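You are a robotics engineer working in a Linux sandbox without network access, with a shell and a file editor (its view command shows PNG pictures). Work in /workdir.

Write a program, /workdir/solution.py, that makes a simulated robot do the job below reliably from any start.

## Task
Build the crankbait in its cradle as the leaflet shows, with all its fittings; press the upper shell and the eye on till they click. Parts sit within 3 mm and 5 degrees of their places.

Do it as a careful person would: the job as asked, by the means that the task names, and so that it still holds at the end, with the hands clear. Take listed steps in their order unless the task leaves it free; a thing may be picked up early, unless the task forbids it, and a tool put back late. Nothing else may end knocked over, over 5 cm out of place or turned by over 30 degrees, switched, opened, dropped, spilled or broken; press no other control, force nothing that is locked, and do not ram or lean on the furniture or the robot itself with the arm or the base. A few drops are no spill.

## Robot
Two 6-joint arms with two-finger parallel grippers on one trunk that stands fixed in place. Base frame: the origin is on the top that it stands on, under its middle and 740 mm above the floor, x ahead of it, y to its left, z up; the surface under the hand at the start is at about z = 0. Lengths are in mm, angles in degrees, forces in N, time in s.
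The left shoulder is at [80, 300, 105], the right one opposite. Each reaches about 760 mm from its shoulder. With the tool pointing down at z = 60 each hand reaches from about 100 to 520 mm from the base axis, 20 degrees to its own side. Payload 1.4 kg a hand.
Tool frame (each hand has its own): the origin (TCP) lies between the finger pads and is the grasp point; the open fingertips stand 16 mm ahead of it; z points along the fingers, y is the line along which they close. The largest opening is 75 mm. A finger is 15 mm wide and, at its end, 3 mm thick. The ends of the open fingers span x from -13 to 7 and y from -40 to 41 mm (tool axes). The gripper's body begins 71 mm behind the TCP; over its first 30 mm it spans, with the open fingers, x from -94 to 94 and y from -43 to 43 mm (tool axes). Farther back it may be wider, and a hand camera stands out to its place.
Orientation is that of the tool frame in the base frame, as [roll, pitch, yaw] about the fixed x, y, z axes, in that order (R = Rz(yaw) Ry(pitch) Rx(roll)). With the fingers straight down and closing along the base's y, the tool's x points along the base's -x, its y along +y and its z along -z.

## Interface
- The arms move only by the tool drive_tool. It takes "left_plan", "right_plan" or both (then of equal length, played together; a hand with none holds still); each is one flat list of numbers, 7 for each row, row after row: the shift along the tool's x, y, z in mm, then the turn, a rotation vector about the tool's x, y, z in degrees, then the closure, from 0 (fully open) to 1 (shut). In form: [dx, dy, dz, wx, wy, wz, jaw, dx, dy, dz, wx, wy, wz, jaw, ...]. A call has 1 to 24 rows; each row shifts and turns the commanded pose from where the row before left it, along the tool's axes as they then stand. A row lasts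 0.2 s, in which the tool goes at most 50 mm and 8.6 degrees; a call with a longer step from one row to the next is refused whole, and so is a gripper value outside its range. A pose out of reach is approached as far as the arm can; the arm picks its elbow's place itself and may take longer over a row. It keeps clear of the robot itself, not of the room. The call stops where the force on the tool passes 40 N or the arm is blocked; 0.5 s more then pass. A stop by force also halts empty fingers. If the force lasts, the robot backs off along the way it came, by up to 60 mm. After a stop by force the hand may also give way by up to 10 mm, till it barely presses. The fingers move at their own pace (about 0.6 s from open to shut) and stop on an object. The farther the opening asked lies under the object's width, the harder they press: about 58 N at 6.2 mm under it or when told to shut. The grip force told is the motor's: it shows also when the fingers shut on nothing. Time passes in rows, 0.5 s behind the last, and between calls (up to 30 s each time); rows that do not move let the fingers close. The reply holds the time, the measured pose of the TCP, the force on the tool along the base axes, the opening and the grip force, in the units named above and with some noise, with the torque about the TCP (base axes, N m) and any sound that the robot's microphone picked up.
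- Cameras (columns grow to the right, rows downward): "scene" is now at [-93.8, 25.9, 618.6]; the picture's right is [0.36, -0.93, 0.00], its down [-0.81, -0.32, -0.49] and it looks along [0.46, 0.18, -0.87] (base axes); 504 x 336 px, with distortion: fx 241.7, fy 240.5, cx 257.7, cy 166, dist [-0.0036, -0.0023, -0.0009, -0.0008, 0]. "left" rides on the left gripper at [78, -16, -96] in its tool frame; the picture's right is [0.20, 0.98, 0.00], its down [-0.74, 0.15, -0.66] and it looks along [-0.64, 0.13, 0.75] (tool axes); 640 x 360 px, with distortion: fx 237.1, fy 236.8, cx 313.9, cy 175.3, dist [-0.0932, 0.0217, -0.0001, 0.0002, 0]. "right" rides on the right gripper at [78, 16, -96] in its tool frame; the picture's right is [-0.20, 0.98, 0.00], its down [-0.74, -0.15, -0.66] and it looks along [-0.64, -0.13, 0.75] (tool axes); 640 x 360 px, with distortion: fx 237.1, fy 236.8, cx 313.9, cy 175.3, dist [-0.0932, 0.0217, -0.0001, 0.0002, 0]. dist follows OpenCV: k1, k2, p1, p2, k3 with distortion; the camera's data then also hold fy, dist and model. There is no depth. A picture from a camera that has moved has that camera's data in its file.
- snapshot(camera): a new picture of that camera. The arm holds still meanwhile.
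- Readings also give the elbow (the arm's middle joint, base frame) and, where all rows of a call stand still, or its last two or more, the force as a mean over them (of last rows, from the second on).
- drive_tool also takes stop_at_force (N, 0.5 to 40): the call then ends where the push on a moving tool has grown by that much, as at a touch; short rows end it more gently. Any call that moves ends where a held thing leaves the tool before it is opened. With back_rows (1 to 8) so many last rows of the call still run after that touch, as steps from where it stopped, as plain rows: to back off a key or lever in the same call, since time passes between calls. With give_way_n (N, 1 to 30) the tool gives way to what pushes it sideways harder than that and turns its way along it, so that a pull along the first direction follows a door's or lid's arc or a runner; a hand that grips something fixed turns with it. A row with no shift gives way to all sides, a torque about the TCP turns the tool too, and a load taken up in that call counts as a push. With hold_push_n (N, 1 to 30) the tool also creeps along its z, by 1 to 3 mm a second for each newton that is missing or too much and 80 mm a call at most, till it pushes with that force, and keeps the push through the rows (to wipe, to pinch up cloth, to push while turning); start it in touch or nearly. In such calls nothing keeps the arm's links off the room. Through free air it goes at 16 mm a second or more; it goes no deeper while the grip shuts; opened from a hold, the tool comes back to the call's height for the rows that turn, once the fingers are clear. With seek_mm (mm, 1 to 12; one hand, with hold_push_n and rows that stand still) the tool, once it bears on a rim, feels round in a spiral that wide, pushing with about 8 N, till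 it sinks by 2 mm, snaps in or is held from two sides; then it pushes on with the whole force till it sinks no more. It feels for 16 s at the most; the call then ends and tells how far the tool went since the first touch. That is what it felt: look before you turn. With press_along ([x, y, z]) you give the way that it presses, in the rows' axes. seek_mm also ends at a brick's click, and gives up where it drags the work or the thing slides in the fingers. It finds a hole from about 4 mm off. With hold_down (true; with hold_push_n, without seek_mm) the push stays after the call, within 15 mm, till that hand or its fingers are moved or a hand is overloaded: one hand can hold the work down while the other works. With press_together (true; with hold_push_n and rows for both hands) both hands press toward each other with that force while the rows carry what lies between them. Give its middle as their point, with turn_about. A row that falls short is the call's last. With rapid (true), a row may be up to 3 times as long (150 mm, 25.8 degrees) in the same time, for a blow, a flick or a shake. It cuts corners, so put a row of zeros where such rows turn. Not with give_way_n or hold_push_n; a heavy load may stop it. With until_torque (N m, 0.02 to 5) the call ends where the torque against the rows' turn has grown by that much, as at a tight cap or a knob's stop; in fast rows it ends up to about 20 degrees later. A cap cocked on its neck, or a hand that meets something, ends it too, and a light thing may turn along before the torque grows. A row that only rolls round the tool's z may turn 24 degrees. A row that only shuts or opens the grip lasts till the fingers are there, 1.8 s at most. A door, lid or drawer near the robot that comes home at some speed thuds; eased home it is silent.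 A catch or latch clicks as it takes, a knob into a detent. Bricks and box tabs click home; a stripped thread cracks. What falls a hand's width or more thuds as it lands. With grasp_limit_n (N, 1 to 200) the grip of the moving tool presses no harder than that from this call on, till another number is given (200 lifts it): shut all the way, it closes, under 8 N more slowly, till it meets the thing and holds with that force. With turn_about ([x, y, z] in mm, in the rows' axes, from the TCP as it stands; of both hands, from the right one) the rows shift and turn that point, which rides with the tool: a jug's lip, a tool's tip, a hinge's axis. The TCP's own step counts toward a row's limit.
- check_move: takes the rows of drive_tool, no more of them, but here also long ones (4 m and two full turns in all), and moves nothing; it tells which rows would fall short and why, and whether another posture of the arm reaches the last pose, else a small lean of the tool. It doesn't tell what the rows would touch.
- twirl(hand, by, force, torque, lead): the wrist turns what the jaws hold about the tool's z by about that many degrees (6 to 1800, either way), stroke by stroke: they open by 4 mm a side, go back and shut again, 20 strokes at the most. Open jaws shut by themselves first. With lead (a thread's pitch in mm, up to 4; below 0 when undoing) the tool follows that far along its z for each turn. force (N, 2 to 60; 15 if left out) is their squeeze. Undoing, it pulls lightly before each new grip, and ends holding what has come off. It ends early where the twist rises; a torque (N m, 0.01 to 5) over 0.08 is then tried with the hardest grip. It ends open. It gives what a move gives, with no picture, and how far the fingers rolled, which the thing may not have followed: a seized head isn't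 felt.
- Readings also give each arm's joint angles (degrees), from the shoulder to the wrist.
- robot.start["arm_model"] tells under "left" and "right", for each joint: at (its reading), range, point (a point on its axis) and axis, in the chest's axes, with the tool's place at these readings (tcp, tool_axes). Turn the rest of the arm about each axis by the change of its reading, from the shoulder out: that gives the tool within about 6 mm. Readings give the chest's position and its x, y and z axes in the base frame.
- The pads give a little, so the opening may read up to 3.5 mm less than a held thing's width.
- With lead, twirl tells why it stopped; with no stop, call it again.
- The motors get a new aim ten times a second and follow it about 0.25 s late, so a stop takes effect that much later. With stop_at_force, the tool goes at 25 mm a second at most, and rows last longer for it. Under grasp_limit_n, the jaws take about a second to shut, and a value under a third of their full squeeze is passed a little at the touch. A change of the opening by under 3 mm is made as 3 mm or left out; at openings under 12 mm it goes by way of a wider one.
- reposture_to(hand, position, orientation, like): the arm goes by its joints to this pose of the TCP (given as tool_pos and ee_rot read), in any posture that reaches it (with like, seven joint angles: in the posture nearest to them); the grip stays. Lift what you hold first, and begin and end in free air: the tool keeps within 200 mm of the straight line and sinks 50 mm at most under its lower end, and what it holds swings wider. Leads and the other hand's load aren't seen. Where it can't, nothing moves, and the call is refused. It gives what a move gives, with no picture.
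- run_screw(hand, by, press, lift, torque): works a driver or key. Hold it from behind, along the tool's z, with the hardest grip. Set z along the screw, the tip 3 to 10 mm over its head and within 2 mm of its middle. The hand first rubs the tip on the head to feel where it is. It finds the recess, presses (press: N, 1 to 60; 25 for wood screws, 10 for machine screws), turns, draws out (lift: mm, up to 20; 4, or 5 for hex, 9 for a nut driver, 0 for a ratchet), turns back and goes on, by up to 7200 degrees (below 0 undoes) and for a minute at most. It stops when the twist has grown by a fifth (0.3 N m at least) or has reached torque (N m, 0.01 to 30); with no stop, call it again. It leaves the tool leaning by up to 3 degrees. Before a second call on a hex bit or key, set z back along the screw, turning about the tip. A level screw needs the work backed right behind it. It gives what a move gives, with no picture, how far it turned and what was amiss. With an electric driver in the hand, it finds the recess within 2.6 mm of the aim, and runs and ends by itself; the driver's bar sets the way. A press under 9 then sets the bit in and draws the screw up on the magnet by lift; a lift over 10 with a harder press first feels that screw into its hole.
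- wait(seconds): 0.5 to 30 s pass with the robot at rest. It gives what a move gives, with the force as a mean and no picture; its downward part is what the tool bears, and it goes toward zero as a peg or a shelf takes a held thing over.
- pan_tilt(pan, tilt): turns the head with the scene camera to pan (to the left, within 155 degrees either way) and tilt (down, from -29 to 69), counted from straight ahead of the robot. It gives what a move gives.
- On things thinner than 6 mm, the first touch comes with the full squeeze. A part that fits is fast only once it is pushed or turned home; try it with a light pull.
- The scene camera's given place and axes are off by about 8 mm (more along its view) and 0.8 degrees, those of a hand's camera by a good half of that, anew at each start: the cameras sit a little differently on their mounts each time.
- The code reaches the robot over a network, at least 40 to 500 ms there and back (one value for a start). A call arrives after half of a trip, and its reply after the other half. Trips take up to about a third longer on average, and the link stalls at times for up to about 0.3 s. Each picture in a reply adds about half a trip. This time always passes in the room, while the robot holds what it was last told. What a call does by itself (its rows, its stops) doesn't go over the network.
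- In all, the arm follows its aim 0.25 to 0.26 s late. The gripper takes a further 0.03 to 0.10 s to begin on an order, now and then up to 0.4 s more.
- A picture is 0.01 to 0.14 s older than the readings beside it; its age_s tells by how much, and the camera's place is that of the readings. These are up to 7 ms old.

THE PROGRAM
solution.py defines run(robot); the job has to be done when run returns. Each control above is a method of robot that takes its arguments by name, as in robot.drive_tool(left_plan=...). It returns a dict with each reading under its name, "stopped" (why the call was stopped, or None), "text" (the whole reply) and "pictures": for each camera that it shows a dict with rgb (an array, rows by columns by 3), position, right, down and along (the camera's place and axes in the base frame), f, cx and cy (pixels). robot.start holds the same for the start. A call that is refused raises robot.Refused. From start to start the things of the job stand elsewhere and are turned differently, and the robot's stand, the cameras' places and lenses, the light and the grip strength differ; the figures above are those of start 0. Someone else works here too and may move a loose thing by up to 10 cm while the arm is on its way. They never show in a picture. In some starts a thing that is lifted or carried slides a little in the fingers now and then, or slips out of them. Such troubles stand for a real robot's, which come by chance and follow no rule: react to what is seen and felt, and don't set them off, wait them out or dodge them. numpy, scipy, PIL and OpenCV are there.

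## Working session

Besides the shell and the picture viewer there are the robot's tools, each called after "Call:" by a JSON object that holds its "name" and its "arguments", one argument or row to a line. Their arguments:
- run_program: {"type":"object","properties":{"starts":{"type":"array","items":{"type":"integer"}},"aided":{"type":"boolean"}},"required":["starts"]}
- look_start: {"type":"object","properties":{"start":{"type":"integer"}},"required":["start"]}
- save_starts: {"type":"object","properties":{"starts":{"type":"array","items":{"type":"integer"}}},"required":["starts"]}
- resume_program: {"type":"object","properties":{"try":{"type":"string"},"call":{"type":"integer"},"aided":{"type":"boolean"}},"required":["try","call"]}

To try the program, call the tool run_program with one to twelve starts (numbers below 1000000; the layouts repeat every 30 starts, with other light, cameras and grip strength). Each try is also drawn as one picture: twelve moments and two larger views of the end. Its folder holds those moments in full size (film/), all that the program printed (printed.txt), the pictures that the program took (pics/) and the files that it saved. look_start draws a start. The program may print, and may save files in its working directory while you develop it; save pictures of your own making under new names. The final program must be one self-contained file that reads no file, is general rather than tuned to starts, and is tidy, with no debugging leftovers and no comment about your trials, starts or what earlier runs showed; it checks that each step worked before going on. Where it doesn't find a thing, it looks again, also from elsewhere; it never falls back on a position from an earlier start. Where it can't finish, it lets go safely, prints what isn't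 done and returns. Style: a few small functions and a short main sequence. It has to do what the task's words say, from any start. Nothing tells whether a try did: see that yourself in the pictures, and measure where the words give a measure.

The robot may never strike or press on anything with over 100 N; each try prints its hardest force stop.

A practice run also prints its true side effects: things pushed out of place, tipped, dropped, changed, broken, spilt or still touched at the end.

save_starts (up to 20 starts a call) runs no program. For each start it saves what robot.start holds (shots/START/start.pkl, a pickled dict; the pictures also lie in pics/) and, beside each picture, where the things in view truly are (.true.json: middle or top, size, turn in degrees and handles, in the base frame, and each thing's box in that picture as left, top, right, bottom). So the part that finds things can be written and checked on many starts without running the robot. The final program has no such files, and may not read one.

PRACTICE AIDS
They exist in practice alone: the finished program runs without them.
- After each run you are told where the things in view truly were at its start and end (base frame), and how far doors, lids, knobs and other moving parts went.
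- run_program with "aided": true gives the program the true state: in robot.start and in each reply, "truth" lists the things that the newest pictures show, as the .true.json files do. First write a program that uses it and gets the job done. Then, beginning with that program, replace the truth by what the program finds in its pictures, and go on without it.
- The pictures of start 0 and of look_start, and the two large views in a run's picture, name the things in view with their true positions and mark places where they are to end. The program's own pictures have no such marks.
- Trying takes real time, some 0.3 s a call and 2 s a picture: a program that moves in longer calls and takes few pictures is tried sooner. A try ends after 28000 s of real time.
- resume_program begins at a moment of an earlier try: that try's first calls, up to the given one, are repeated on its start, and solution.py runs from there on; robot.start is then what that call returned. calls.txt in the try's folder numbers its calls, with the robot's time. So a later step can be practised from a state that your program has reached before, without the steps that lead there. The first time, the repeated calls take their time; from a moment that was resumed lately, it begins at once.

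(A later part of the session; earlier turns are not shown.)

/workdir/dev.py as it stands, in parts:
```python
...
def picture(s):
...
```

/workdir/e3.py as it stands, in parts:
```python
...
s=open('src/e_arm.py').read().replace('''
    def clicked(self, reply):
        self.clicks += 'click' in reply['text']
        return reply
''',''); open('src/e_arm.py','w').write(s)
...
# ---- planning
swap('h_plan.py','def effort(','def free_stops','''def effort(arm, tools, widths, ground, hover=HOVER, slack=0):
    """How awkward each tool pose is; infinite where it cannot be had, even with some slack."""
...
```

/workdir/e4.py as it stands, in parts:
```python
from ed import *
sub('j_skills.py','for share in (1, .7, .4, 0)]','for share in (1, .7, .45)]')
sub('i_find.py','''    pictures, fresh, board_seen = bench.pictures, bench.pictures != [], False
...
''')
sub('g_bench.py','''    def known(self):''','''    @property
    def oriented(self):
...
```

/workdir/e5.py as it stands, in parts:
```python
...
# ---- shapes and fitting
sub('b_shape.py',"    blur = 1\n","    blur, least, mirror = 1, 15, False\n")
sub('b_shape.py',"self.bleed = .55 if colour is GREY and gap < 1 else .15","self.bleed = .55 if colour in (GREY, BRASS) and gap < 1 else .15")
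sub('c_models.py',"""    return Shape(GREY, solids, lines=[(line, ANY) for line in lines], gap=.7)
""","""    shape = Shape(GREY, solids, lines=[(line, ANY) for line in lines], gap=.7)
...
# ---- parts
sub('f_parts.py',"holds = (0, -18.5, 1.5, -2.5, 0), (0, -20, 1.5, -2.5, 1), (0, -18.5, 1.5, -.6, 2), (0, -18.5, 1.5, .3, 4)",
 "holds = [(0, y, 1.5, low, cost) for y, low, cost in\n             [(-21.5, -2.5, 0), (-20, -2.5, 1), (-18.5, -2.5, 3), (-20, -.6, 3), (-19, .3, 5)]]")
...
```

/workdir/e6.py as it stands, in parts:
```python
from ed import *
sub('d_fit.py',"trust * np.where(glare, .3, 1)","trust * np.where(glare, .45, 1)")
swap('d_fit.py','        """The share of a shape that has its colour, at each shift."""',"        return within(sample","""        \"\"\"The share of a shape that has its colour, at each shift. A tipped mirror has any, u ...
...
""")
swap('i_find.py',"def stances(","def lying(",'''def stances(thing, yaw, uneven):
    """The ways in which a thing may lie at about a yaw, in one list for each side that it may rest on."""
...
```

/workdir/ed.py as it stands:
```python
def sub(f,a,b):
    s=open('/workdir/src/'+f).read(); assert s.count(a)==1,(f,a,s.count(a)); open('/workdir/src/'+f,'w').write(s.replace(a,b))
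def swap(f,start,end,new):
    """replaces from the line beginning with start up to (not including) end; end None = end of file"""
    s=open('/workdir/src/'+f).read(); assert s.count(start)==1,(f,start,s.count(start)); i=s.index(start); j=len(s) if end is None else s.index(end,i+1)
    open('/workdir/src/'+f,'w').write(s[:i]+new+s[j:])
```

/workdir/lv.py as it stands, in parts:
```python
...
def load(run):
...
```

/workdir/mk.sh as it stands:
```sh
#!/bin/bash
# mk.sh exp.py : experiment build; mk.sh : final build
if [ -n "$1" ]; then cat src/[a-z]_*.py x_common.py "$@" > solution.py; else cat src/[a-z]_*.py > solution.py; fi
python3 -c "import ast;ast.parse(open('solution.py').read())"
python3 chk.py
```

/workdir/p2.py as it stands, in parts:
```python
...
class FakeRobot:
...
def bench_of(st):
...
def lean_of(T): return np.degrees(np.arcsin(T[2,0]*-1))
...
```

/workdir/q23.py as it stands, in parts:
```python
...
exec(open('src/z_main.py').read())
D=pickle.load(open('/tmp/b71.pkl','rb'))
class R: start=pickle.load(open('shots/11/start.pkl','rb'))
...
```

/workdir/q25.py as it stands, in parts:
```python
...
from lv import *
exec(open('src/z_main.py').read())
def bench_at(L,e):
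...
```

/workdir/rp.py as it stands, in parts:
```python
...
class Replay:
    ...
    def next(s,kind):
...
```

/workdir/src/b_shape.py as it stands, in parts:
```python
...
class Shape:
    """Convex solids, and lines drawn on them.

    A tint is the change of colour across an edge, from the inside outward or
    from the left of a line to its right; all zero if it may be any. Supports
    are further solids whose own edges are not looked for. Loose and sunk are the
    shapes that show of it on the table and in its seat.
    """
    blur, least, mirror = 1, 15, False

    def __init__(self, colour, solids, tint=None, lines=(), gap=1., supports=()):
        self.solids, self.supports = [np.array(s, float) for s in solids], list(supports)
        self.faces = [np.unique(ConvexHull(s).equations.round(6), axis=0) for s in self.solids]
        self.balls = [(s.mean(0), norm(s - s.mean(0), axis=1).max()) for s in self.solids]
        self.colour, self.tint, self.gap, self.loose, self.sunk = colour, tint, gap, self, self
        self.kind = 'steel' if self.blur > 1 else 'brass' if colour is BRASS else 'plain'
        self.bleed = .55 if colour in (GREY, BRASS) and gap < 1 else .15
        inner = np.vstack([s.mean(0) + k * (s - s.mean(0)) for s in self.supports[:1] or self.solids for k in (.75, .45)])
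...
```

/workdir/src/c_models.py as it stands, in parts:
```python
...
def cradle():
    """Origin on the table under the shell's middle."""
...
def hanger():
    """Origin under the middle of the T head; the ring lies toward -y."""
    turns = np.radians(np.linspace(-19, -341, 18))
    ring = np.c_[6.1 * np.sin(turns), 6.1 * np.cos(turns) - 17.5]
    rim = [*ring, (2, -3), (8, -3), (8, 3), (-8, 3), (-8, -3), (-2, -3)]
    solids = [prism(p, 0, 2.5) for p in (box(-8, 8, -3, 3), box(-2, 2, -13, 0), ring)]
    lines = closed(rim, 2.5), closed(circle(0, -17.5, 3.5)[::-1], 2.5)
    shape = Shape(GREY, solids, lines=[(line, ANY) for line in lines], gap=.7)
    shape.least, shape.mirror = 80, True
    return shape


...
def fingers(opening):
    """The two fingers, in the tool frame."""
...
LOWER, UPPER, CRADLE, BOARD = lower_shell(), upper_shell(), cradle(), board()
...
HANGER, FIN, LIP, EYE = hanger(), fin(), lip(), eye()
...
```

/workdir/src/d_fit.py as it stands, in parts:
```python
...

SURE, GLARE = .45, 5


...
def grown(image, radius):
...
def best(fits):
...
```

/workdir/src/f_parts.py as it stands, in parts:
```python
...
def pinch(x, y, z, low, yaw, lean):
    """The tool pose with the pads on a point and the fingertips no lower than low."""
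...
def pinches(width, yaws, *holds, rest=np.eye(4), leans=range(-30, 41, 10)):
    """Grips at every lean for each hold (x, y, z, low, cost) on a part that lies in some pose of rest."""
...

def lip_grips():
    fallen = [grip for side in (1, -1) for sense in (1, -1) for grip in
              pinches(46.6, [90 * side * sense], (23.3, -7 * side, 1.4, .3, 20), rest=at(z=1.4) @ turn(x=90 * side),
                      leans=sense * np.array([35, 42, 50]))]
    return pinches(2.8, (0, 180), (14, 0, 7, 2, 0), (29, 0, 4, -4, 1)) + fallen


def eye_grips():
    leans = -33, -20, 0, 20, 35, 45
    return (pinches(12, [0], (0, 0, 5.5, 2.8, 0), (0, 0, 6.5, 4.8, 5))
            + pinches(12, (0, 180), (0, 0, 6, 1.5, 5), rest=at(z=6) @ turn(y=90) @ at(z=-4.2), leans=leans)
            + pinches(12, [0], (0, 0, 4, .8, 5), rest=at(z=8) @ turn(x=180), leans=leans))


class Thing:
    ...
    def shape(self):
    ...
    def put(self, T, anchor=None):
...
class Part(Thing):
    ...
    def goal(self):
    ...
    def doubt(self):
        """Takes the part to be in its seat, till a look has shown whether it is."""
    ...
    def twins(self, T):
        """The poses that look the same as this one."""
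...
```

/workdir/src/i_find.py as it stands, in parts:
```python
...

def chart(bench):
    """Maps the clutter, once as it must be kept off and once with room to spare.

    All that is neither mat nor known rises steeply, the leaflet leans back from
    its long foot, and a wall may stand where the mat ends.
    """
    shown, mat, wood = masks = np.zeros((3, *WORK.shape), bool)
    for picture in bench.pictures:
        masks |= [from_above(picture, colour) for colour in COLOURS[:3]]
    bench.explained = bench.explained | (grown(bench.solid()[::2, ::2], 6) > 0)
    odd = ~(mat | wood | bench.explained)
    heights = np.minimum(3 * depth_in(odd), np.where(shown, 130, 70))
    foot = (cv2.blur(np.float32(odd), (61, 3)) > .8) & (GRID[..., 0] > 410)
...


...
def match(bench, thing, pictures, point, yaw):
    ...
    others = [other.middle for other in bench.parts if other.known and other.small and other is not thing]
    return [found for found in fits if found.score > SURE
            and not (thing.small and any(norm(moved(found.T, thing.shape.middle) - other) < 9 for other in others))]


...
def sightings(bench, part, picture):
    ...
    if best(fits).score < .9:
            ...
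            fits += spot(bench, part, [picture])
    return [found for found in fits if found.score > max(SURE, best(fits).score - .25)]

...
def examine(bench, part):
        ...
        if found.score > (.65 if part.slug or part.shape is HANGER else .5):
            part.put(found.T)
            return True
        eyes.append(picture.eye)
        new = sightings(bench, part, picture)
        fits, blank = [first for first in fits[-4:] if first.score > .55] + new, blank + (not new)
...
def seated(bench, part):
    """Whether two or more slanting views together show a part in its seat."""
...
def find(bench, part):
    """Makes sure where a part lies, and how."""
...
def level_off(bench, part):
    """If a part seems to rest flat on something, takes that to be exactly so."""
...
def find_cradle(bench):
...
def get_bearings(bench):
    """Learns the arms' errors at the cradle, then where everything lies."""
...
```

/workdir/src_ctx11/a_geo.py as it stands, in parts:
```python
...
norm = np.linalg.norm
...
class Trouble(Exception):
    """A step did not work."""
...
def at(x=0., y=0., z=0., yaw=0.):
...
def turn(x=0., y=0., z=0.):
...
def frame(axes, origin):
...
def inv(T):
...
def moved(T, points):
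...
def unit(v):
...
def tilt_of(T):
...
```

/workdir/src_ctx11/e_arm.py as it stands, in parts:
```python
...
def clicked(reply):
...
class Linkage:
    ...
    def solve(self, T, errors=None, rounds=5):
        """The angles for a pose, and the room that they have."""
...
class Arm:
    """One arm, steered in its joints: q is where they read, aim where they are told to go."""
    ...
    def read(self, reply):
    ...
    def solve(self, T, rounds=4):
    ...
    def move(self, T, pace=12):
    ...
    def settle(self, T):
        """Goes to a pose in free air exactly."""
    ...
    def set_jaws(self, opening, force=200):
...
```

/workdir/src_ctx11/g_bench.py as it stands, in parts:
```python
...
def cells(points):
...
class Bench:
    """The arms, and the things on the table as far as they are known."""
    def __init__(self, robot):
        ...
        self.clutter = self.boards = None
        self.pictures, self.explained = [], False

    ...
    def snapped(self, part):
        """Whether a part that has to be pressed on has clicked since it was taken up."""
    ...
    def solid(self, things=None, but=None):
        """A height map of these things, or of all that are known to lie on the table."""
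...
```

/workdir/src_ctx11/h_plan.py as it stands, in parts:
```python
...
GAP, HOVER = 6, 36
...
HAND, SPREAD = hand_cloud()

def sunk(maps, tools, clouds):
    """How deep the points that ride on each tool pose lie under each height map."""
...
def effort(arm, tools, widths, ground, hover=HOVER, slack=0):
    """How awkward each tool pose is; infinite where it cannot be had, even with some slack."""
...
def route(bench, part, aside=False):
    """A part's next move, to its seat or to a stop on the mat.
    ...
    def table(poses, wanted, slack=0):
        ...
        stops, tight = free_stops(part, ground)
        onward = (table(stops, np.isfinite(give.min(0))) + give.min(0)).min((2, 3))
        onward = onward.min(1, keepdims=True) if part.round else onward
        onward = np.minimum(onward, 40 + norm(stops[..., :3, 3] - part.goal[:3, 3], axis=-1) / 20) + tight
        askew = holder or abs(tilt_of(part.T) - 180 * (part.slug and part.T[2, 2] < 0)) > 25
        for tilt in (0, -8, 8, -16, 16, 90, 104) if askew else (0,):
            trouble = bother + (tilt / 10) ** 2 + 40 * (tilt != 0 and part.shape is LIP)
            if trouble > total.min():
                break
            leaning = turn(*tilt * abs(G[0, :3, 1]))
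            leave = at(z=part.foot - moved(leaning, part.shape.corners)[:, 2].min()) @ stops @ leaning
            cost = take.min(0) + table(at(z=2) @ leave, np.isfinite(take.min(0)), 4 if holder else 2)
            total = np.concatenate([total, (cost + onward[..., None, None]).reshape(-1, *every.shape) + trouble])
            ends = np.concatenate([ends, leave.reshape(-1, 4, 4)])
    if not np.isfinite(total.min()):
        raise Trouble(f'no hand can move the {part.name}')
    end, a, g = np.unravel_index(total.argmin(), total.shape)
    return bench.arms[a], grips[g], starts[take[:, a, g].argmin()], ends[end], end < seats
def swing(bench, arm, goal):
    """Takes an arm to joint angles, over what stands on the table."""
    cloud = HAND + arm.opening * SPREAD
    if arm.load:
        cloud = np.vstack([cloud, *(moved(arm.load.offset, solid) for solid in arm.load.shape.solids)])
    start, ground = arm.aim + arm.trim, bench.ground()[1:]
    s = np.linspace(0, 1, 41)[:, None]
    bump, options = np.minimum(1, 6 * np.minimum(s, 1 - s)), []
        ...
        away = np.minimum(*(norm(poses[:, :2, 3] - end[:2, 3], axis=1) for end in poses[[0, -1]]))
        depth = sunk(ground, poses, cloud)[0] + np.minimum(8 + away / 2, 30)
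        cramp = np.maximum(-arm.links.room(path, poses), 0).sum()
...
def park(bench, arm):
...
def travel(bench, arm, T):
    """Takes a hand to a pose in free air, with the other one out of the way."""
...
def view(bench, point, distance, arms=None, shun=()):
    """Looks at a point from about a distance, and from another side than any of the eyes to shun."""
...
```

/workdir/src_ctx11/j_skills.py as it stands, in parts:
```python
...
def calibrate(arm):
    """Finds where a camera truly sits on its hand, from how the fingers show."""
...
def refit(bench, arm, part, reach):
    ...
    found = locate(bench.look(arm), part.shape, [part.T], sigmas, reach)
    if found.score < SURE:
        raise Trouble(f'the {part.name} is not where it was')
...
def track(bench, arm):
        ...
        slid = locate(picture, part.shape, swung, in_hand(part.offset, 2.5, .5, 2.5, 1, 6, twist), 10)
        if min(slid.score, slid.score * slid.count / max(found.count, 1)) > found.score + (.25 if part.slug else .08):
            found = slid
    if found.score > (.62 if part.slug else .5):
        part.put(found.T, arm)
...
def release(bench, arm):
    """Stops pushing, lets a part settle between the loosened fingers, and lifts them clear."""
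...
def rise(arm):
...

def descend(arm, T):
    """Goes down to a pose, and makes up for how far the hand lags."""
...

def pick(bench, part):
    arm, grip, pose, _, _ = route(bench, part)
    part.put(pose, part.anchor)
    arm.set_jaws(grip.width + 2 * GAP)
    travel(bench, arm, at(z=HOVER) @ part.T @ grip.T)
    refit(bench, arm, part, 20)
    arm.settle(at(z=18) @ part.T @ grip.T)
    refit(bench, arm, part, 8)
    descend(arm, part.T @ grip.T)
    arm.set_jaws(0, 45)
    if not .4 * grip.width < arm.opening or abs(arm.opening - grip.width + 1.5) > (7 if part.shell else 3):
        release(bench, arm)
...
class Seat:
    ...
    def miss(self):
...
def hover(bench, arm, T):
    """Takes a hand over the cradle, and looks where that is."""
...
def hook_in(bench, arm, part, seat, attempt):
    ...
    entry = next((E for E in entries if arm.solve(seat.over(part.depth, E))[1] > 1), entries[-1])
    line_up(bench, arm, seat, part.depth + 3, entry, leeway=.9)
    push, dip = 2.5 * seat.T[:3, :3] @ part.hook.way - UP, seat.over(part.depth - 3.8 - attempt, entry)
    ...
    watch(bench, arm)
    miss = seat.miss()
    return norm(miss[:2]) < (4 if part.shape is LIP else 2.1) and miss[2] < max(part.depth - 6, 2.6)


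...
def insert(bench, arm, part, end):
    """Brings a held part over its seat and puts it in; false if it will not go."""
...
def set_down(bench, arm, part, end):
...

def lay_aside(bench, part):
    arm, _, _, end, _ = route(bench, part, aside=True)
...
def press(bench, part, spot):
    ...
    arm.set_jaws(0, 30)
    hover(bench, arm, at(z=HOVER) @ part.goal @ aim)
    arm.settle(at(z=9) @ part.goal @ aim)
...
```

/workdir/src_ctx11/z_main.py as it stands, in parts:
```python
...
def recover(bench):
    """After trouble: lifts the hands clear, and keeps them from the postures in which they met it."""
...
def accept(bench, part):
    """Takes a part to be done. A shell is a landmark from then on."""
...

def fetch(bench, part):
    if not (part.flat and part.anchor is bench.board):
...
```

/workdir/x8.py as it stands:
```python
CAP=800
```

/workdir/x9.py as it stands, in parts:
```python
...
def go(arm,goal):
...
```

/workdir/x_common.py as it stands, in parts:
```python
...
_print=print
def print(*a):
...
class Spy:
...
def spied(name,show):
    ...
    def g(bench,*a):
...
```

```bash
cd /workdir && cat > e7.py <<'E'
from ed import *
sub('b_shape.py',"    blur, least, mirror = 1, 15, False\n","    blur, least, sure, mirror = 1, 15, .45, False\n")
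sub('c_models.py',"shape.least, shape.mirror = 80, True","shape.least, shape.sure, shape.mirror = 80, .56, True")
sub('d_fit.py',"SURE, GLARE = .45, 5\n","GLARE = 5\n")
sub('i_find.py',"return [found for found in fits if found.score > SURE\n","return [found for found in fits if found.score > thing.shape.sure\n")
sub('i_find.py',"max(SURE, best(fits).score - .25)","max(part.shape.sure, best(fits).score - .25)")
sub('j_skills.py',"if found.score < SURE:","if found.score < (.35 if part.slug else .45):")
sub('j_skills.py',"""        if min(slid.score, slid.score * slid.count / max(found.count, 1)) > found.score + (.25 if part.slug else .08):
            found = slid
""","""        gain = slid.score * min(1, slid.count / max(found.count, 1)) - found.score
        if gain > .25 and tilt_of(inv(part.T) @ slid.T) < 13 if part.slug else gain > .08:
            found = slid
""")
swap('j_skills.py',"def descend(","def pick(",'''def gap_under(arm, T, heights):
    """How far a hand and what it holds would be over a height map in a pose."""
    return -sunk([heights], T[None], cloud(arm))[0][0]


def descend(arm, T, floor):
    """Goes down to a pose and makes up for how far the hand lags; close over the floor, the fingertips rest on it."""
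    if gap_under(arm, T, floor) < 1.5:
        return arm.move(at(z=-4) @ T, 4)
    lag = 0
    for _ in range(3):
        arm.move(at(z=-lag) @ T, 5)
        if arm.T[2, 3] - T[2, 3] < .7:
            break
        lag += min(arm.T[2, 3] - T[2, 3], 1.5)


def poke(bench, point, lift):
    """The arm and the tool pose that best bring the shut fingertips to a point."""
    tools = np.array([pinch(*point, point[2], yaw, lean) for yaw in range(0, 360, 15) for lean in range(-30, 41, 5)])
    ground = bench.ground()
    costs = np.array([effort(arm, at(z=lift) @ tools, -2 * GAP, ground) + 10 * (1 + tools[:, 2, 2]) + arm.parked
                      for arm in bench.arms])
    a, k = np.unravel_index(costs.argmin(), costs.shape)
    if not np.isfinite(costs[a, k]):
        raise Trouble('no fingertip gets there')
    bench.arms[a].set_jaws(0, 30)
    return bench.arms[a], tools[k]


def rake(bench, part):
    """Pulls a part toward the nearer arm with the shut fingers."""
    middle, floor = part.middle, bench.floor(part)
    way = unit((bench.arms[int(middle[1] < 0)].links.points[0] - middle) * (1, 1, 0))
    behind = middle - np.arange(120)[:, None] * way
    start = behind[(grown(bench.solid([part]), 5)[cells(behind)] > 0).sum() + 8]
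    arm, T = poke(bench, np.r_[start[:2], max(grown(floor, 8)[cells(start)], 0) + 2], 0)
    travel(bench, arm, at(z=HOVER) @ T)
    arm.settle(at(z=20) @ T)
    descend(arm, T, floor)
    T = at(*60 * way) @ T
    arm.move(at(z=max(0, 4 - gap_under(arm, T, floor))) @ T, 3)
    arm.move(at(*-6 * way) @ arm.T)
    rise(arm)


''')
swap('j_skills.py',"def pick(","    part.put(pose, part.anchor)",'''def pick(bench, part):
    try:
        arm, grip, pose, _, _ = route(bench, part)
    except Trouble:
        if part.anchor is None:
            rake(bench, part)
        raise
''')
sub('j_skills.py',"""    descend(arm, part.T @ grip.T)
    arm.set_jaws(0, 45)
""","""    descend(arm, part.T @ grip.T, bench.floor(part))
    arm.set_jaws(0, 60 if part.hook else 45)
""")
sub('j_skills.py',"entry, leeway=.9)","entry, leeway=1.2)")
sub('j_skills.py',"""    miss = seat.miss()
    return norm(miss[:2]) < (4 if part.shape is LIP else 2.1) and miss[2] < max(part.depth - 6, 2.6)
""","""    miss = seat.T[:3, :3].T @ seat.miss() - .6 * part.hook.way
    return norm(miss[:2]) < part.hook.leeway and miss[2] < max(part.depth - 6, 2.6)
""")
swap('j_skills.py',"def lay_aside(","    hover(bench, arm, at(z=HOVER) @ part.goal @ aim)",'''def let_down(bench, arm):
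    """Lowers what a hand holds on whatever lies beneath, and lets go."""
    drop = gap_under(arm, arm.T, np.maximum(bench.solid(), bench.floor(arm.load)))
    with contextlib.suppress(Trouble):
        arm.move(at(z=-drop - 3) @ arm.T, 5)
    release(bench, arm)


def carry(bench, part, aside=False):
    """Takes a held part to its seat, or to the mat where this grip won't do; false if it balks at its seat."""
    try:
        arm, _, _, end, seat = route(bench, part, aside)
    except Trouble:
        let_down(bench, part.anchor)
        raise
    if seat:
        return insert(bench, arm, part, end)
    set_down(bench, arm, part, end)
    return True


def press(bench, part, spot):
    """Pushes on a spot of a part with the shut fingers; true once the part has clicked."""
    point = moved(part.goal, [*spot, part.shape.corners[:, 2].max()])
    arm, T = poke(bench, point, 6)
    aim, tip = inv(part.goal) @ T, moved(inv(T), point)
''')
sub('h_plan.py','''    cloud = HAND + arm.opening * SPREAD
    if arm.load:
        cloud = np.vstack([cloud, *(moved(arm.load.offset, solid) for solid in arm.load.shape.solids)])
    start, ground = arm.aim + arm.trim, bench.ground()[1:]
''','''    start, ground, points = arm.aim + arm.trim, bench.ground()[1:], cloud(arm)
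''')
sub('h_plan.py',"depth = sunk(ground, poses, cloud)[0]","depth = sunk(ground, poses, points)[0]")
sub('h_plan.py','''def sunk(maps''','''def cloud(arm):
    """Points on a hand and on what it holds, in the tool frame."""
    points = HAND + (arm.opening - 2 * GAP) * SPREAD if arm.opening > 2 * GAP and not arm.load else HAND + arm.opening * SPREAD
    return np.vstack([points, moved(arm.load.offset, arm.load.shape.corners)]) if arm.load else points


def sunk(maps''')
sub('h_plan.py',"points = HAND + (arm.opening - 2 * GAP) * SPREAD if arm.opening > 2 * GAP and not arm.load else HAND + arm.opening * SPREAD","points = HAND + (arm.opening - 2 * GAP * (not arm.load)) * SPREAD")
swap('z_main.py',"def fetch(",None,'''def in_place(bench, part):
    """Whether a part lies in its seat. If it does not, it is then known how it lies."""
    if part.flat and part.anchor is bench.board:
        return False
    if part.inserted and not part.balked and seated(bench, part):
        return True
    find(bench, part)
    T = part.T
    if norm(part.middle - moved(part.goal, part.shape.middle)) > 5:
        level_off(bench, part)
    elif not part.balked:
        part.doubt()
        if seated(bench, part):
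            return True
        part.put(T)
    return False


def place(bench, part):
    """Carries a held part on. One that has balked is set down, and what may have been in its way is checked."""
    if not part.balked:
        part.balked = not carry(bench, part)
        return
    part.balked = False
    for other in bench.parts:
        if other.placed and (other is part.host or part.shape is UPPER):
            other.doubt()
    carry(bench, part, aside=True)


def advance(bench, part):
    """Brings a part one step nearer to being done."""
    for arm in bench.arms:
        if arm.load and arm.load is not part:
            carry(bench, arm.load, aside=True)
    if part.held:
        place(bench, part)
    elif bench.snapped(part):
        accept(bench, part)
    elif not in_place(bench, part):
        pick(bench, part)
        place(bench, part)
    elif part.spots and not any(press(bench, part, spot) for spot in part.spots):
        part.balked = True
    else:
        accept(bench, part)


def assemble(bench):
    while part := next((part for part in bench.parts if not part.placed), None):
        part.tries += 1
        if part.tries > 20:
            raise Trouble(f'the {part.name} would not go in')
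        try:
            if not bench.surveyed:
                get_bearings(bench)
            advance(bench, part)
        except (Trouble, ValueError) as trouble:
            print(f'{trouble}; trying again')
            part.flat = False
            recover(bench)


def withdraw(bench):
    """Sets down what a hand still holds, and takes both hands away."""
    for arm in bench.arms:
        with contextlib.suppress(Trouble):
            if arm.load:
                carry(bench, arm.load, aside=True)
        with contextlib.suppress(Trouble):
            if arm.load:
                let_down(bench, arm)
        with contextlib.suppress(Trouble):
            park(bench, arm)


def run(robot):
    bench = Bench(robot)
    try:
        for arm in bench.arms:
            calibrate(arm)
        assemble(bench)
    except Trouble as trouble:
        print(f'Stopped: {trouble}. Not done:', ', '.join(part.name for part in bench.parts if not part.placed))
    finally:
        withdraw(bench)
''')
sub('g_bench.py',"self.pictures, self.explained = [], False","self.pictures, self.explained, self.surveyed = [], False, False")
sub('i_find.py',"""    chart(bench)
    find_cradle(bench)
    for arm in sorted(bench.arms, key=lambda arm: arm.parked):
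        for distance in (300, 220, 170):
            shun = [picture.eye for picture in bench.pictures[-1:]]
            bench.pictures.append(view(bench, bench.cradle.middle, distance, [arm], shun))
            chart(bench)
""","""    chart(bench)
    find_cradle(bench)
    for arm, distance in itertools.product(sorted(bench.arms, key=lambda arm: arm.parked), (300, 220, 170)):
        with contextlib.suppress(Trouble):
            shun = [picture.eye for picture in bench.pictures[-1:]]
            bench.pictures.append(view(bench, bench.cradle.middle, distance, [arm], shun))
            chart(bench)
""")
sub('i_find.py',"""            part.put(found.T)
    chart(bench)
""","""            part.put(found.T)
    chart(bench)
    bench.surveyed = True
""")
E
python3 e7.py; grep -n SURE src/*; cat chk.py; ./mk.sh x8.py
```

```text
"""undefined global names in solution.py"""
import builtins,dis,types
src=open('/workdir/solution.py').read(); code=compile(src,'s','exec'); g={'__name__':'s'}; exec(code,g)
def walk(c):
    for i in dis.get_instructions(c):
        if i.opname=='LOAD_GLOBAL' and i.argval not in g and not hasattr(builtins,i.argval): print('undefined',i.argval,c.co_name)
    for k in c.co_consts:
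        if isinstance(k,types.CodeType): walk(k)
walk(code)
```

```bash
cd /workdir && cat > e8.py <<'E'
from ed import *
swap('j_skills.py',"def descend(","    lag = 0",'''def descend(arm, T, touch):
    """Goes down to a pose and makes up for how far the hand lags, or goes on till the fingertips touch the floor."""
    if touch:
        return arm.move(at(z=-4) @ T, 4)
''')
sub('j_skills.py',"""    descend(arm, part.T @ grip.T, bench.floor(part))
""","""    descend(arm, part.T @ grip.T, not part.shell and gap_under(arm, part.T @ grip.T, bench.floor(part)) < 1.5)
""")
sub('j_skills.py',"max(grown(floor, 8)[cells(start)], 0) + 2], 0)","grown(floor, 8)[cells(start)] + 1], 0)")
sub('j_skills.py',"descend(arm, T, floor)\n    T =","descend(arm, T, part.small)\n    T =")
sub('j_skills.py',"        if part.anchor is None:\n            rake","        if part.anchor is None and bench.solid([bench.cradle])[cells(part.middle)] < 0:\n            rake")
E
python3 e8.py; cat >> x_common.py <<'E'
spied('rake',lambda r,*a: _print('rake',end=' ') or '')
spied('let_down',lambda r,*a: _print('let_down',end=' ') or '')
E
cat > q27.py <<'E'
from p2 import *
exec(open('src/z_main.py').read())
D=pickle.load(open('/tmp/b71.pkl','rb'))
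b=Bench(FakeRobot(11)); b.errors.x=D['x'][:60].copy(); b.clutter=np.float32(D['clutter']); b.boards=(b.clutter[1][::2,::2]==18)
for t in b.things:
    if t.name in D['T']: t.put(D['T'][t.name])
p=b.parts[9]
Arm.set_jaws=lambda s,*a: setattr(s,'opening',0)
def mv(s,T,*a): s.q=s.solve(T)[0]; print('move',moved(T,[1,0,16]).round(1),T[:3,2].round(2),s.solve(T))
Arm.move=Arm.settle=mv; travel=lambda b,a,T: mv(a,T); descend=lambda a,T,t: mv(a,T)
rake(b,p)
T=p.T
for d in (10,20,30,45):
  for lev in (0,1):
    p.put(at(-.92*d,-.39*d,d*.28)@T if not lev else at(*T[:2,3]-np.array([.92,.39])*d,12,107))
    try: r=route(b,p); print(d,lev,'ok',r[0].side,lean_of(r[2]@r[1].T),r[4])
    except Trouble: print(d,lev,'no')
# flat lip
for st in (0,5,9):
  b=bench_of(st)
  for q in b.parts[:7]: q.put(q.goal,q.host); q.placed=True
  p=b.parts[7]
  for xy,yaw in [((200,0),0),((200,0),70),((250,-60),140),((330,-150),200),((300,-250),290)]:
    z=max(0,b.floor(p)[cells(np.array(xy))]); p.put(at(*xy,z+1.4,yaw)@turn(x=90)); txt=''
    for k in range(3):
        try: arm,g,s,e,seat=route(b,p)
        except Trouble: txt+='XXX'; break
        txt+=' %s w%d %d/%d'%(arm.side[0].upper(),g.width,lean_of(s@g.T),lean_of(e@g.T))
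        if seat: break
        txt+='>(%d,%d,t%d)'%(*e[:2,3],tilt_of(e)); p.put(e)
    print(st,xy,yaw,z,txt,flush=True)
E
timeout 560 python3 q27.py 2>&1 | head -50
```

```text
Traceback (most recent call last):
  File "/workdir/src/e_arm.py", line 193, in play
    reply = self.robot.drive_tool(**{self.side + '_plan': rows[k:k + 24].ravel().tolist()}, **options)
            ^^^^^^^^^^^^^^^^^^^^^
AttributeError: 'FakeRobot' object has no attribute 'drive_tool'

During handling of the above exception, another exception occurred:

Traceback (most recent call last):
  File "/workdir/q27.py", line 11, in <module>
    rake(b,p)
    ~~~~^^^^^
  File "/workdir/src/j_skills.py", line 110, in rake
    travel(bench, arm, at(z=HOVER) @ T)
    ~~~~~~^^^^^^^^^^^^^^^^^^^^^^^^^^^^^
  File "/workdir/src/h_plan.py", line 144, in travel
    park(bench, bench.arms[arm is bench.arms[0]])
    ~~~~^^^^^^^^^^^^^^^^^^^^^^^^^^^^^^^^^^^^^^^^^
  File "/workdir/src/h_plan.py", line 138, in park
    swing(bench, arm, PARKED)
    ~~~~~^^^^^^^^^^^^^^^^^^^^
  File "/workdir/src/h_plan.py", line 132, in swing
    if not arm.play(np.array([np.interp(marks, rows, angles) for angles in path.T]).T):
           ~~~~~~~~^^^^^^^^^^^^^^^^^^^^^^^^^^^^^^^^^^^^^^^^^^^^^^^^^^^^^^^^^^^^^^^^^^^
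  File "/workdir/src/e_arm.py", line 194, in play
    except self.robot.Refused as refusal:
           ^^^^^^^^^^^^^^^^^^
AttributeError: 'FakeRobot' object has no attribute 'Refused'
```

```bash
cd /workdir && sed -i 's/^Arm.move=Arm.settle=mv; travel=.*/import p2; Arm.move=Arm.settle=mv; rake.__globals__.update(travel=lambda b,a,T: mv(a,T),descend=lambda a,T,t: mv(a,T))/' q27.py; timeout 560 python3 q27.py 2>&1 | head -50
```

```text
move [539.6 511.   39.5] [ 0.41  0.11 -0.91] (array([-24.08,  44.1 ,  60.63,  48.32,  85.34,  -8.68]), np.float64(17.81613793275882))
move [539.6 511.   23.5] [ 0.41  0.11 -0.91] (array([-24.08,  44.33,  63.87,  44.85,  85.34,  -8.69]), np.float64(19.436199155652357))
move [539.6 511.    3.5] [ 0.41  0.11 -0.91] (array([-24.09,  44.97,  67.34,  40.74,  85.34,  -8.69]), np.float64(21.1716372939417))
move [484.8 486.8   6.5] [ 0.41  0.11 -0.91] (array([-24.17,  30.95,  89.91,  32.28,  85.3 ,  -8.76]), np.float64(32.45596672522551))
move [490.2 489.2   6.5] [ 0.41  0.11 -0.91] (array([-24.16,  32.22,  87.91,  33.  ,  85.31,  -8.76]), np.float64(31.454517310153435))
move [490.2 489.2  42.5] [ 0.41  0.11 -0.91] (array([-24.14,  30.4 ,  82.34,  40.4 ,  85.31,  -8.74]), np.float64(28.669530420780546))
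10 0 no
10 1 ok left 7.016709298534876e-15 True
20 0 no
20 1 ok left 7.016709298534876e-15 True
30 0 no
30 1 ok left 7.016709298534876e-15 True
45 0 no
45 1 ok left -9.999999999999991 True
0 (200, 0) 0 0 XXX
0 (200, 0) 70 0 XXX
0 (250, -60) 140 0 XXX
0 (330, -150) 200 11.999999046325684 XXX
0 (300, -250) 290 0 XXX
5 (200, 0) 0 0 XXX
5 (200, 0) 70 0 XXX
5 (250, -60) 140 0 XXX
5 (330, -150) 200 11.999999046325684 XXX
5 (300, -250) 290 0 XXX
9 (200, 0) 0 0 XXX
9 (200, 0) 70 0 XXX
9 (250, -60) 140 0 XXX
9 (330, -150) 200 11.999999046325684 XXX
9 (300, -250) 290 11.999999046325684 XXX
```

```bash
cd /workdir && python3 - <<'E'
from ed import *
sub('j_skills.py',"max(0, 4 - gap_under(arm, T, floor))","max(9 * part.shell, 4 - gap_under(arm, T, floor))")
E
cat > q28.py <<'E'
from p2 import *
b=bench_of(0); p=b.parts[7]; p.put(at(200,0,1.4,0)@turn(x=90)); ground=b.ground(p)
for g in p.grips[32:]:
  for S in p.twins(p.T):
    T=S@g.T; pts=moved(T,HAND+g.width*SPREAD)
    if T[2,2]<0: print(T[:3,2],g.T[:3,2],moved(g.T,[1,0,16]),[effort(a,T[None],g.width,ground) for a in b.arms],pts[:,2].min().round(1),[a.solve(T)[1].round() for a in b.arms])
E
python3 q28.py
```

```text
[ 0.    0.57 -0.82] [ 0.   -0.82 -0.57] [23.3   2.34  2.49] [array([inf]), array([8.15])] 0.3 [np.float64(-42.0), np.float64(34.0)]
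[ 0.    0.67 -0.74] [ 0.   -0.74 -0.67] [23.3   2.91  2.66] [array([inf]), array([8.45])] 0.3 [np.float64(-45.0), np.float64(36.0)]
[ 0.    0.77 -0.64] [ 0.   -0.64 -0.77] [23.3   3.5   2.95] [array([inf]), array([inf])] -4.6 [np.float64(-48.0), np.float64(29.0)]
[-0.    0.57 -0.82] [-0.   -0.82 -0.57] [23.3   2.05  0.75] [array([inf]), array([inf])] 0.3 [np.float64(-16.0), np.float64(-22.0)]
[-0.    0.67 -0.74] [-0.   -0.74 -0.67] [23.3   2.58 -2.45] [array([inf]), array([inf])] -10.8 [np.float64(-29.0), np.float64(-22.0)]
[-0.    0.77 -0.64] [-0.   -0.64 -0.77] [ 23.3    6.1  -44.07] [array([inf]), array([inf])] -22.4 [np.float64(-22.0), np.float64(-31.0)]
[ 0.   -0.57 -0.82] [ 0.    0.82 -0.57] [23.3  -2.34  2.49] [array([8.15]), array([inf])] 0.3 [np.float64(34.0), np.float64(-42.0)]
[ 0.   -0.67 -0.74] [ 0.    0.74 -0.67] [23.3  -2.91  2.66] [array([8.45]), array([inf])] 0.3 [np.float64(36.0), np.float64(-45.0)]
[ 0.   -0.77 -0.64] [ 0.    0.64 -0.77] [23.3  -3.5   2.95] [array([inf]), array([inf])] -4.6 [np.float64(29.0), np.float64(-48.0)]
[-0.   -0.57 -0.82] [-0.    0.82 -0.57] [23.3  -2.05  0.75] [array([inf]), array([inf])] 0.3 [np.float64(-22.0), np.float64(-16.0)]
[-0.   -0.67 -0.74] [-0.    0.74 -0.67] [23.3  -2.58 -2.45] [array([inf]), array([inf])] -10.8 [np.float64(-22.0), np.float64(-29.0)]
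[-0.   -0.77 -0.64] [-0.    0.64 -0.77] [ 23.3   -6.1  -44.07] [array([inf]), array([inf])] -22.4 [np.float64(-31.0), np.float64(-22.0)]
```

```bash
cd /workdir && python3 - <<'E'
from ed import *
swap('f_parts.py',"    fallen = [grip","    return pinches(2.8","""    fallen = [grip for side in (1, -1) for grip in
              pinches(46.6, [90 * side], (23.3, -7.5 * side, 1.4, .3, 20), rest=at(z=1.4) @ turn(x=90 * side), leans=(44, 47))]
""")
E
cat > q28.py <<'E'
from p2 import *
rng=np.random.default_rng(0)
for st in (0,5,9):
  b=bench_of(st)
  for q in b.parts[:7]: q.put(q.goal,q.host); q.placed=True
  p=b.parts[7]
  for xy,yaw in [((200,0),0),((200,0),70),((250,-60),140),((330,-150),200),((300,-250),290),((300,-250),0),((380,-30),45)]:
    z=max(0,b.floor(p)[cells(np.array(xy))]); p.put(at(*xy,z+1.4,yaw)@turn(x=90)); txt=''
    for k in range(3):
        try: arm,g,s,e,seat=route(b,p)
        except Trouble: txt+='XXX'; break
        txt+=' %s w%d %d/%d'%(arm.side[0].upper(),g.width,lean_of(s@g.T),lean_of(e@g.T))
        if seat: break
        txt+='>(%d,%d,t%d)'%(*e[:2,3],tilt_of(e)); p.put(e)
    print(st,xy,yaw,round(z),txt,flush=True)
E
timeout 560 python3 q28.py
```

```text
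0 (200, 0) 0 0  R w46 47/-42>(160,-30,t0) L w2 -9/-9
0 (200, 0) 70 0  L w46 47/-42>(190,0,t0) L w2 -9/-9
0 (250, -60) 140 0  R w46 47/-42>(160,60,t0) L w2 -9/-9
0 (330, -150) 200 12 XXX
0 (300, -250) 290 0 XXX
0 (300, -250) 0 0  R w46 47/-42>(160,-30,t0) L w2 -9/-9
0 (380, -30) 45 12 XXX
5 (200, 0) 0 0  R w46 47/-42>(160,0,t0) L w2 0/0
5 (200, 0) 70 0  R w46 47/-42>(160,30,t0) L w2 0/0
5 (250, -60) 140 0  R w46 47/-42>(160,30,t0) L w2 0/0
5 (330, -150) 200 12  L w46 47/-42>(160,-30,t0) L w2 0/0
5 (300, -250) 290 0 XXX
5 (300, -250) 0 0  R w46 47/-42>(160,0,t0) L w2 0/0
5 (380, -30) 45 12 XXX
9 (200, 0) 0 0 XXX
9 (200, 0) 70 0  L w46 47/-42>(160,-90,t0) R w2 -9/-9
9 (250, -60) 140 0  R w46 47/-42>(160,0,t0) R w2 -9/-9
9 (330, -150) 200 12  R w46 47/-42>(160,0,t0) R w2 -9/-9
9 (300, -250) 290 12 XXX
9 (300, -250) 0 12  R w46 47/-42>(220,-90,t0) R w2 -9/-9
9 (380, -30) 45 0 XXX
```

```bash
cd /workdir && python3 - <<'E'
from ed import *
swap('f_parts.py',"def lip_grips","def eye_grips",'''def lip_grips():
    """By its faces or, when it has fallen over, by its ends: leaning far enough to stand it up, or just to move it."""
    grips = pinches(2.8, (0, 180), (14, 0, 7, 2, 0), (29, 0, 4, -4, 1))
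    for side in (1, -1):
        fallen = at(z=1.4) @ turn(x=90 * side)
        grips += pinches(46.6, [90 * side], (23.3, -7.5 * side, 1.4, .3, 20), rest=fallen, leans=(44, 47))
        grips += pinches(48, [90 * side], (24, 0, 1.4, .3, 20), rest=fallen, leans=(-20, 0, 20))
    return grips


''')
swap('h_plan.py',"        onward = (table(stops","    if not np.isfinite(total.min())","""        onward = (table(stops, np.isfinite(give.min(0))) + give.min(0)).min((2, 3))
        onward = onward.min(1, keepdims=True) if part.round else onward
        onward = np.minimum(onward, 40 + norm(stops[..., :3, 3] - part.goal[:3, 3], axis=-1) / 20)
        askew = holder or abs(tilt_of(part.T) - 180 * (part.T[2, 2] < 0 and len(starts) % 48 in (0, 2))) > 25
        for tilt in (0, -8, 8, -16, 16, 90, 104) if askew else (0,):
            trouble = bother + (tilt / 10) ** 2 + 40 * (0 < abs(tilt) < 90 and part.shape is LIP)
            if trouble > total.min():
                break
            leaning = turn(x=tilt) if part.shape is HANGER or part.shape is LIP and tilt >= 90 else turn(y=tilt)
            leave = at(z=part.foot - moved(leaning, part.shape.corners)[:, 2].min()) @ stops @ leaning
            if tilt == 90:
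                onward = np.minimum(table(leave, every & (G[:, 2, 2] < -.5)).min((2, 3)), 60)
            cost = take.min(0) + table(at(z=2) @ leave, np.isfinite(take.min(0)), 4 if holder else 2) + trouble
            total = np.concatenate([total, (cost + (onward + tight)[..., None, None]).reshape(-1, *every.shape)])
            ends = np.concatenate([ends, leave.reshape(-1, 4, 4)])
""")
sub('h_plan.py',"askew = holder or abs(tilt_of(part.T) - 180 * (part.T[2, 2] < 0 and len(starts) % 48 in (0, 2))) > 25","askew = holder or starts[:, 2, 2].max() < .9")
E
timeout 560 python3 q28.py
```

```text
0 (200, 0) 0 0  R w46 47/-42>(160,-30,t0) L w2 -9/-9
0 (200, 0) 70 0  L w46 47/-42>(190,0,t0) L w2 -9/-9
0 (250, -60) 140 0  R w46 47/-42>(160,60,t0) L w2 -9/-9
0 (330, -150) 200 12 XXX
0 (300, -250) 290 0  R w48 -19/-19>(220,0,t90) L w46 47/-42>(280,30,t0) L w2 0/0
0 (300, -250) 0 0  R w46 47/-42>(160,-30,t0) L w2 -9/-9
0 (380, -30) 45 12 XXX
5 (200, 0) 0 0  R w46 47/-42>(160,0,t0) L w2 0/0
5 (200, 0) 70 0  R w46 47/-42>(160,30,t0) L w2 0/0
5 (250, -60) 140 0  R w46 47/-42>(160,30,t0) L w2 0/0
5 (330, -150) 200 12  L w46 47/-42>(160,-30,t0) L w2 0/0
5 (300, -250) 290 0  R w48 -19/-19>(220,0,t90) L w46 47/-42>(160,-30,t0) L w2 0/0
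5 (300, -250) 0 0  R w46 47/-42>(160,0,t0) L w2 0/0
5 (380, -30) 45 12  R w48 0/0>(190,0,t90) R w46 47/-42>(160,0,t0) L w2 0/0
9 (200, 0) 0 0  R w48 0/0>(190,0,t90) R w46 47/-42>(220,-90,t0) R w2 -9/-9
9 (200, 0) 70 0  L w46 47/-42>(160,-90,t0) R w2 -9/-9
9 (250, -60) 140 0  R w46 47/-42>(160,0,t0) R w2 -9/-9
9 (330, -150) 200 12  R w46 47/-42>(160,0,t0) R w2 -9/-9
9 (300, -250) 290 12  R w48 0/0>(190,0,t90) R w46 47/-42>(220,-90,t0) R w2 -9/-9
9 (300, -250) 0 12  R w46 47/-42>(220,-90,t0) R w2 -9/-9
9 (380, -30) 45 0 XXX
```

```bash
cd /workdir && echo "CAP=760" > x8.py && ./mk.sh x8.py
```

```text
(no output)
```

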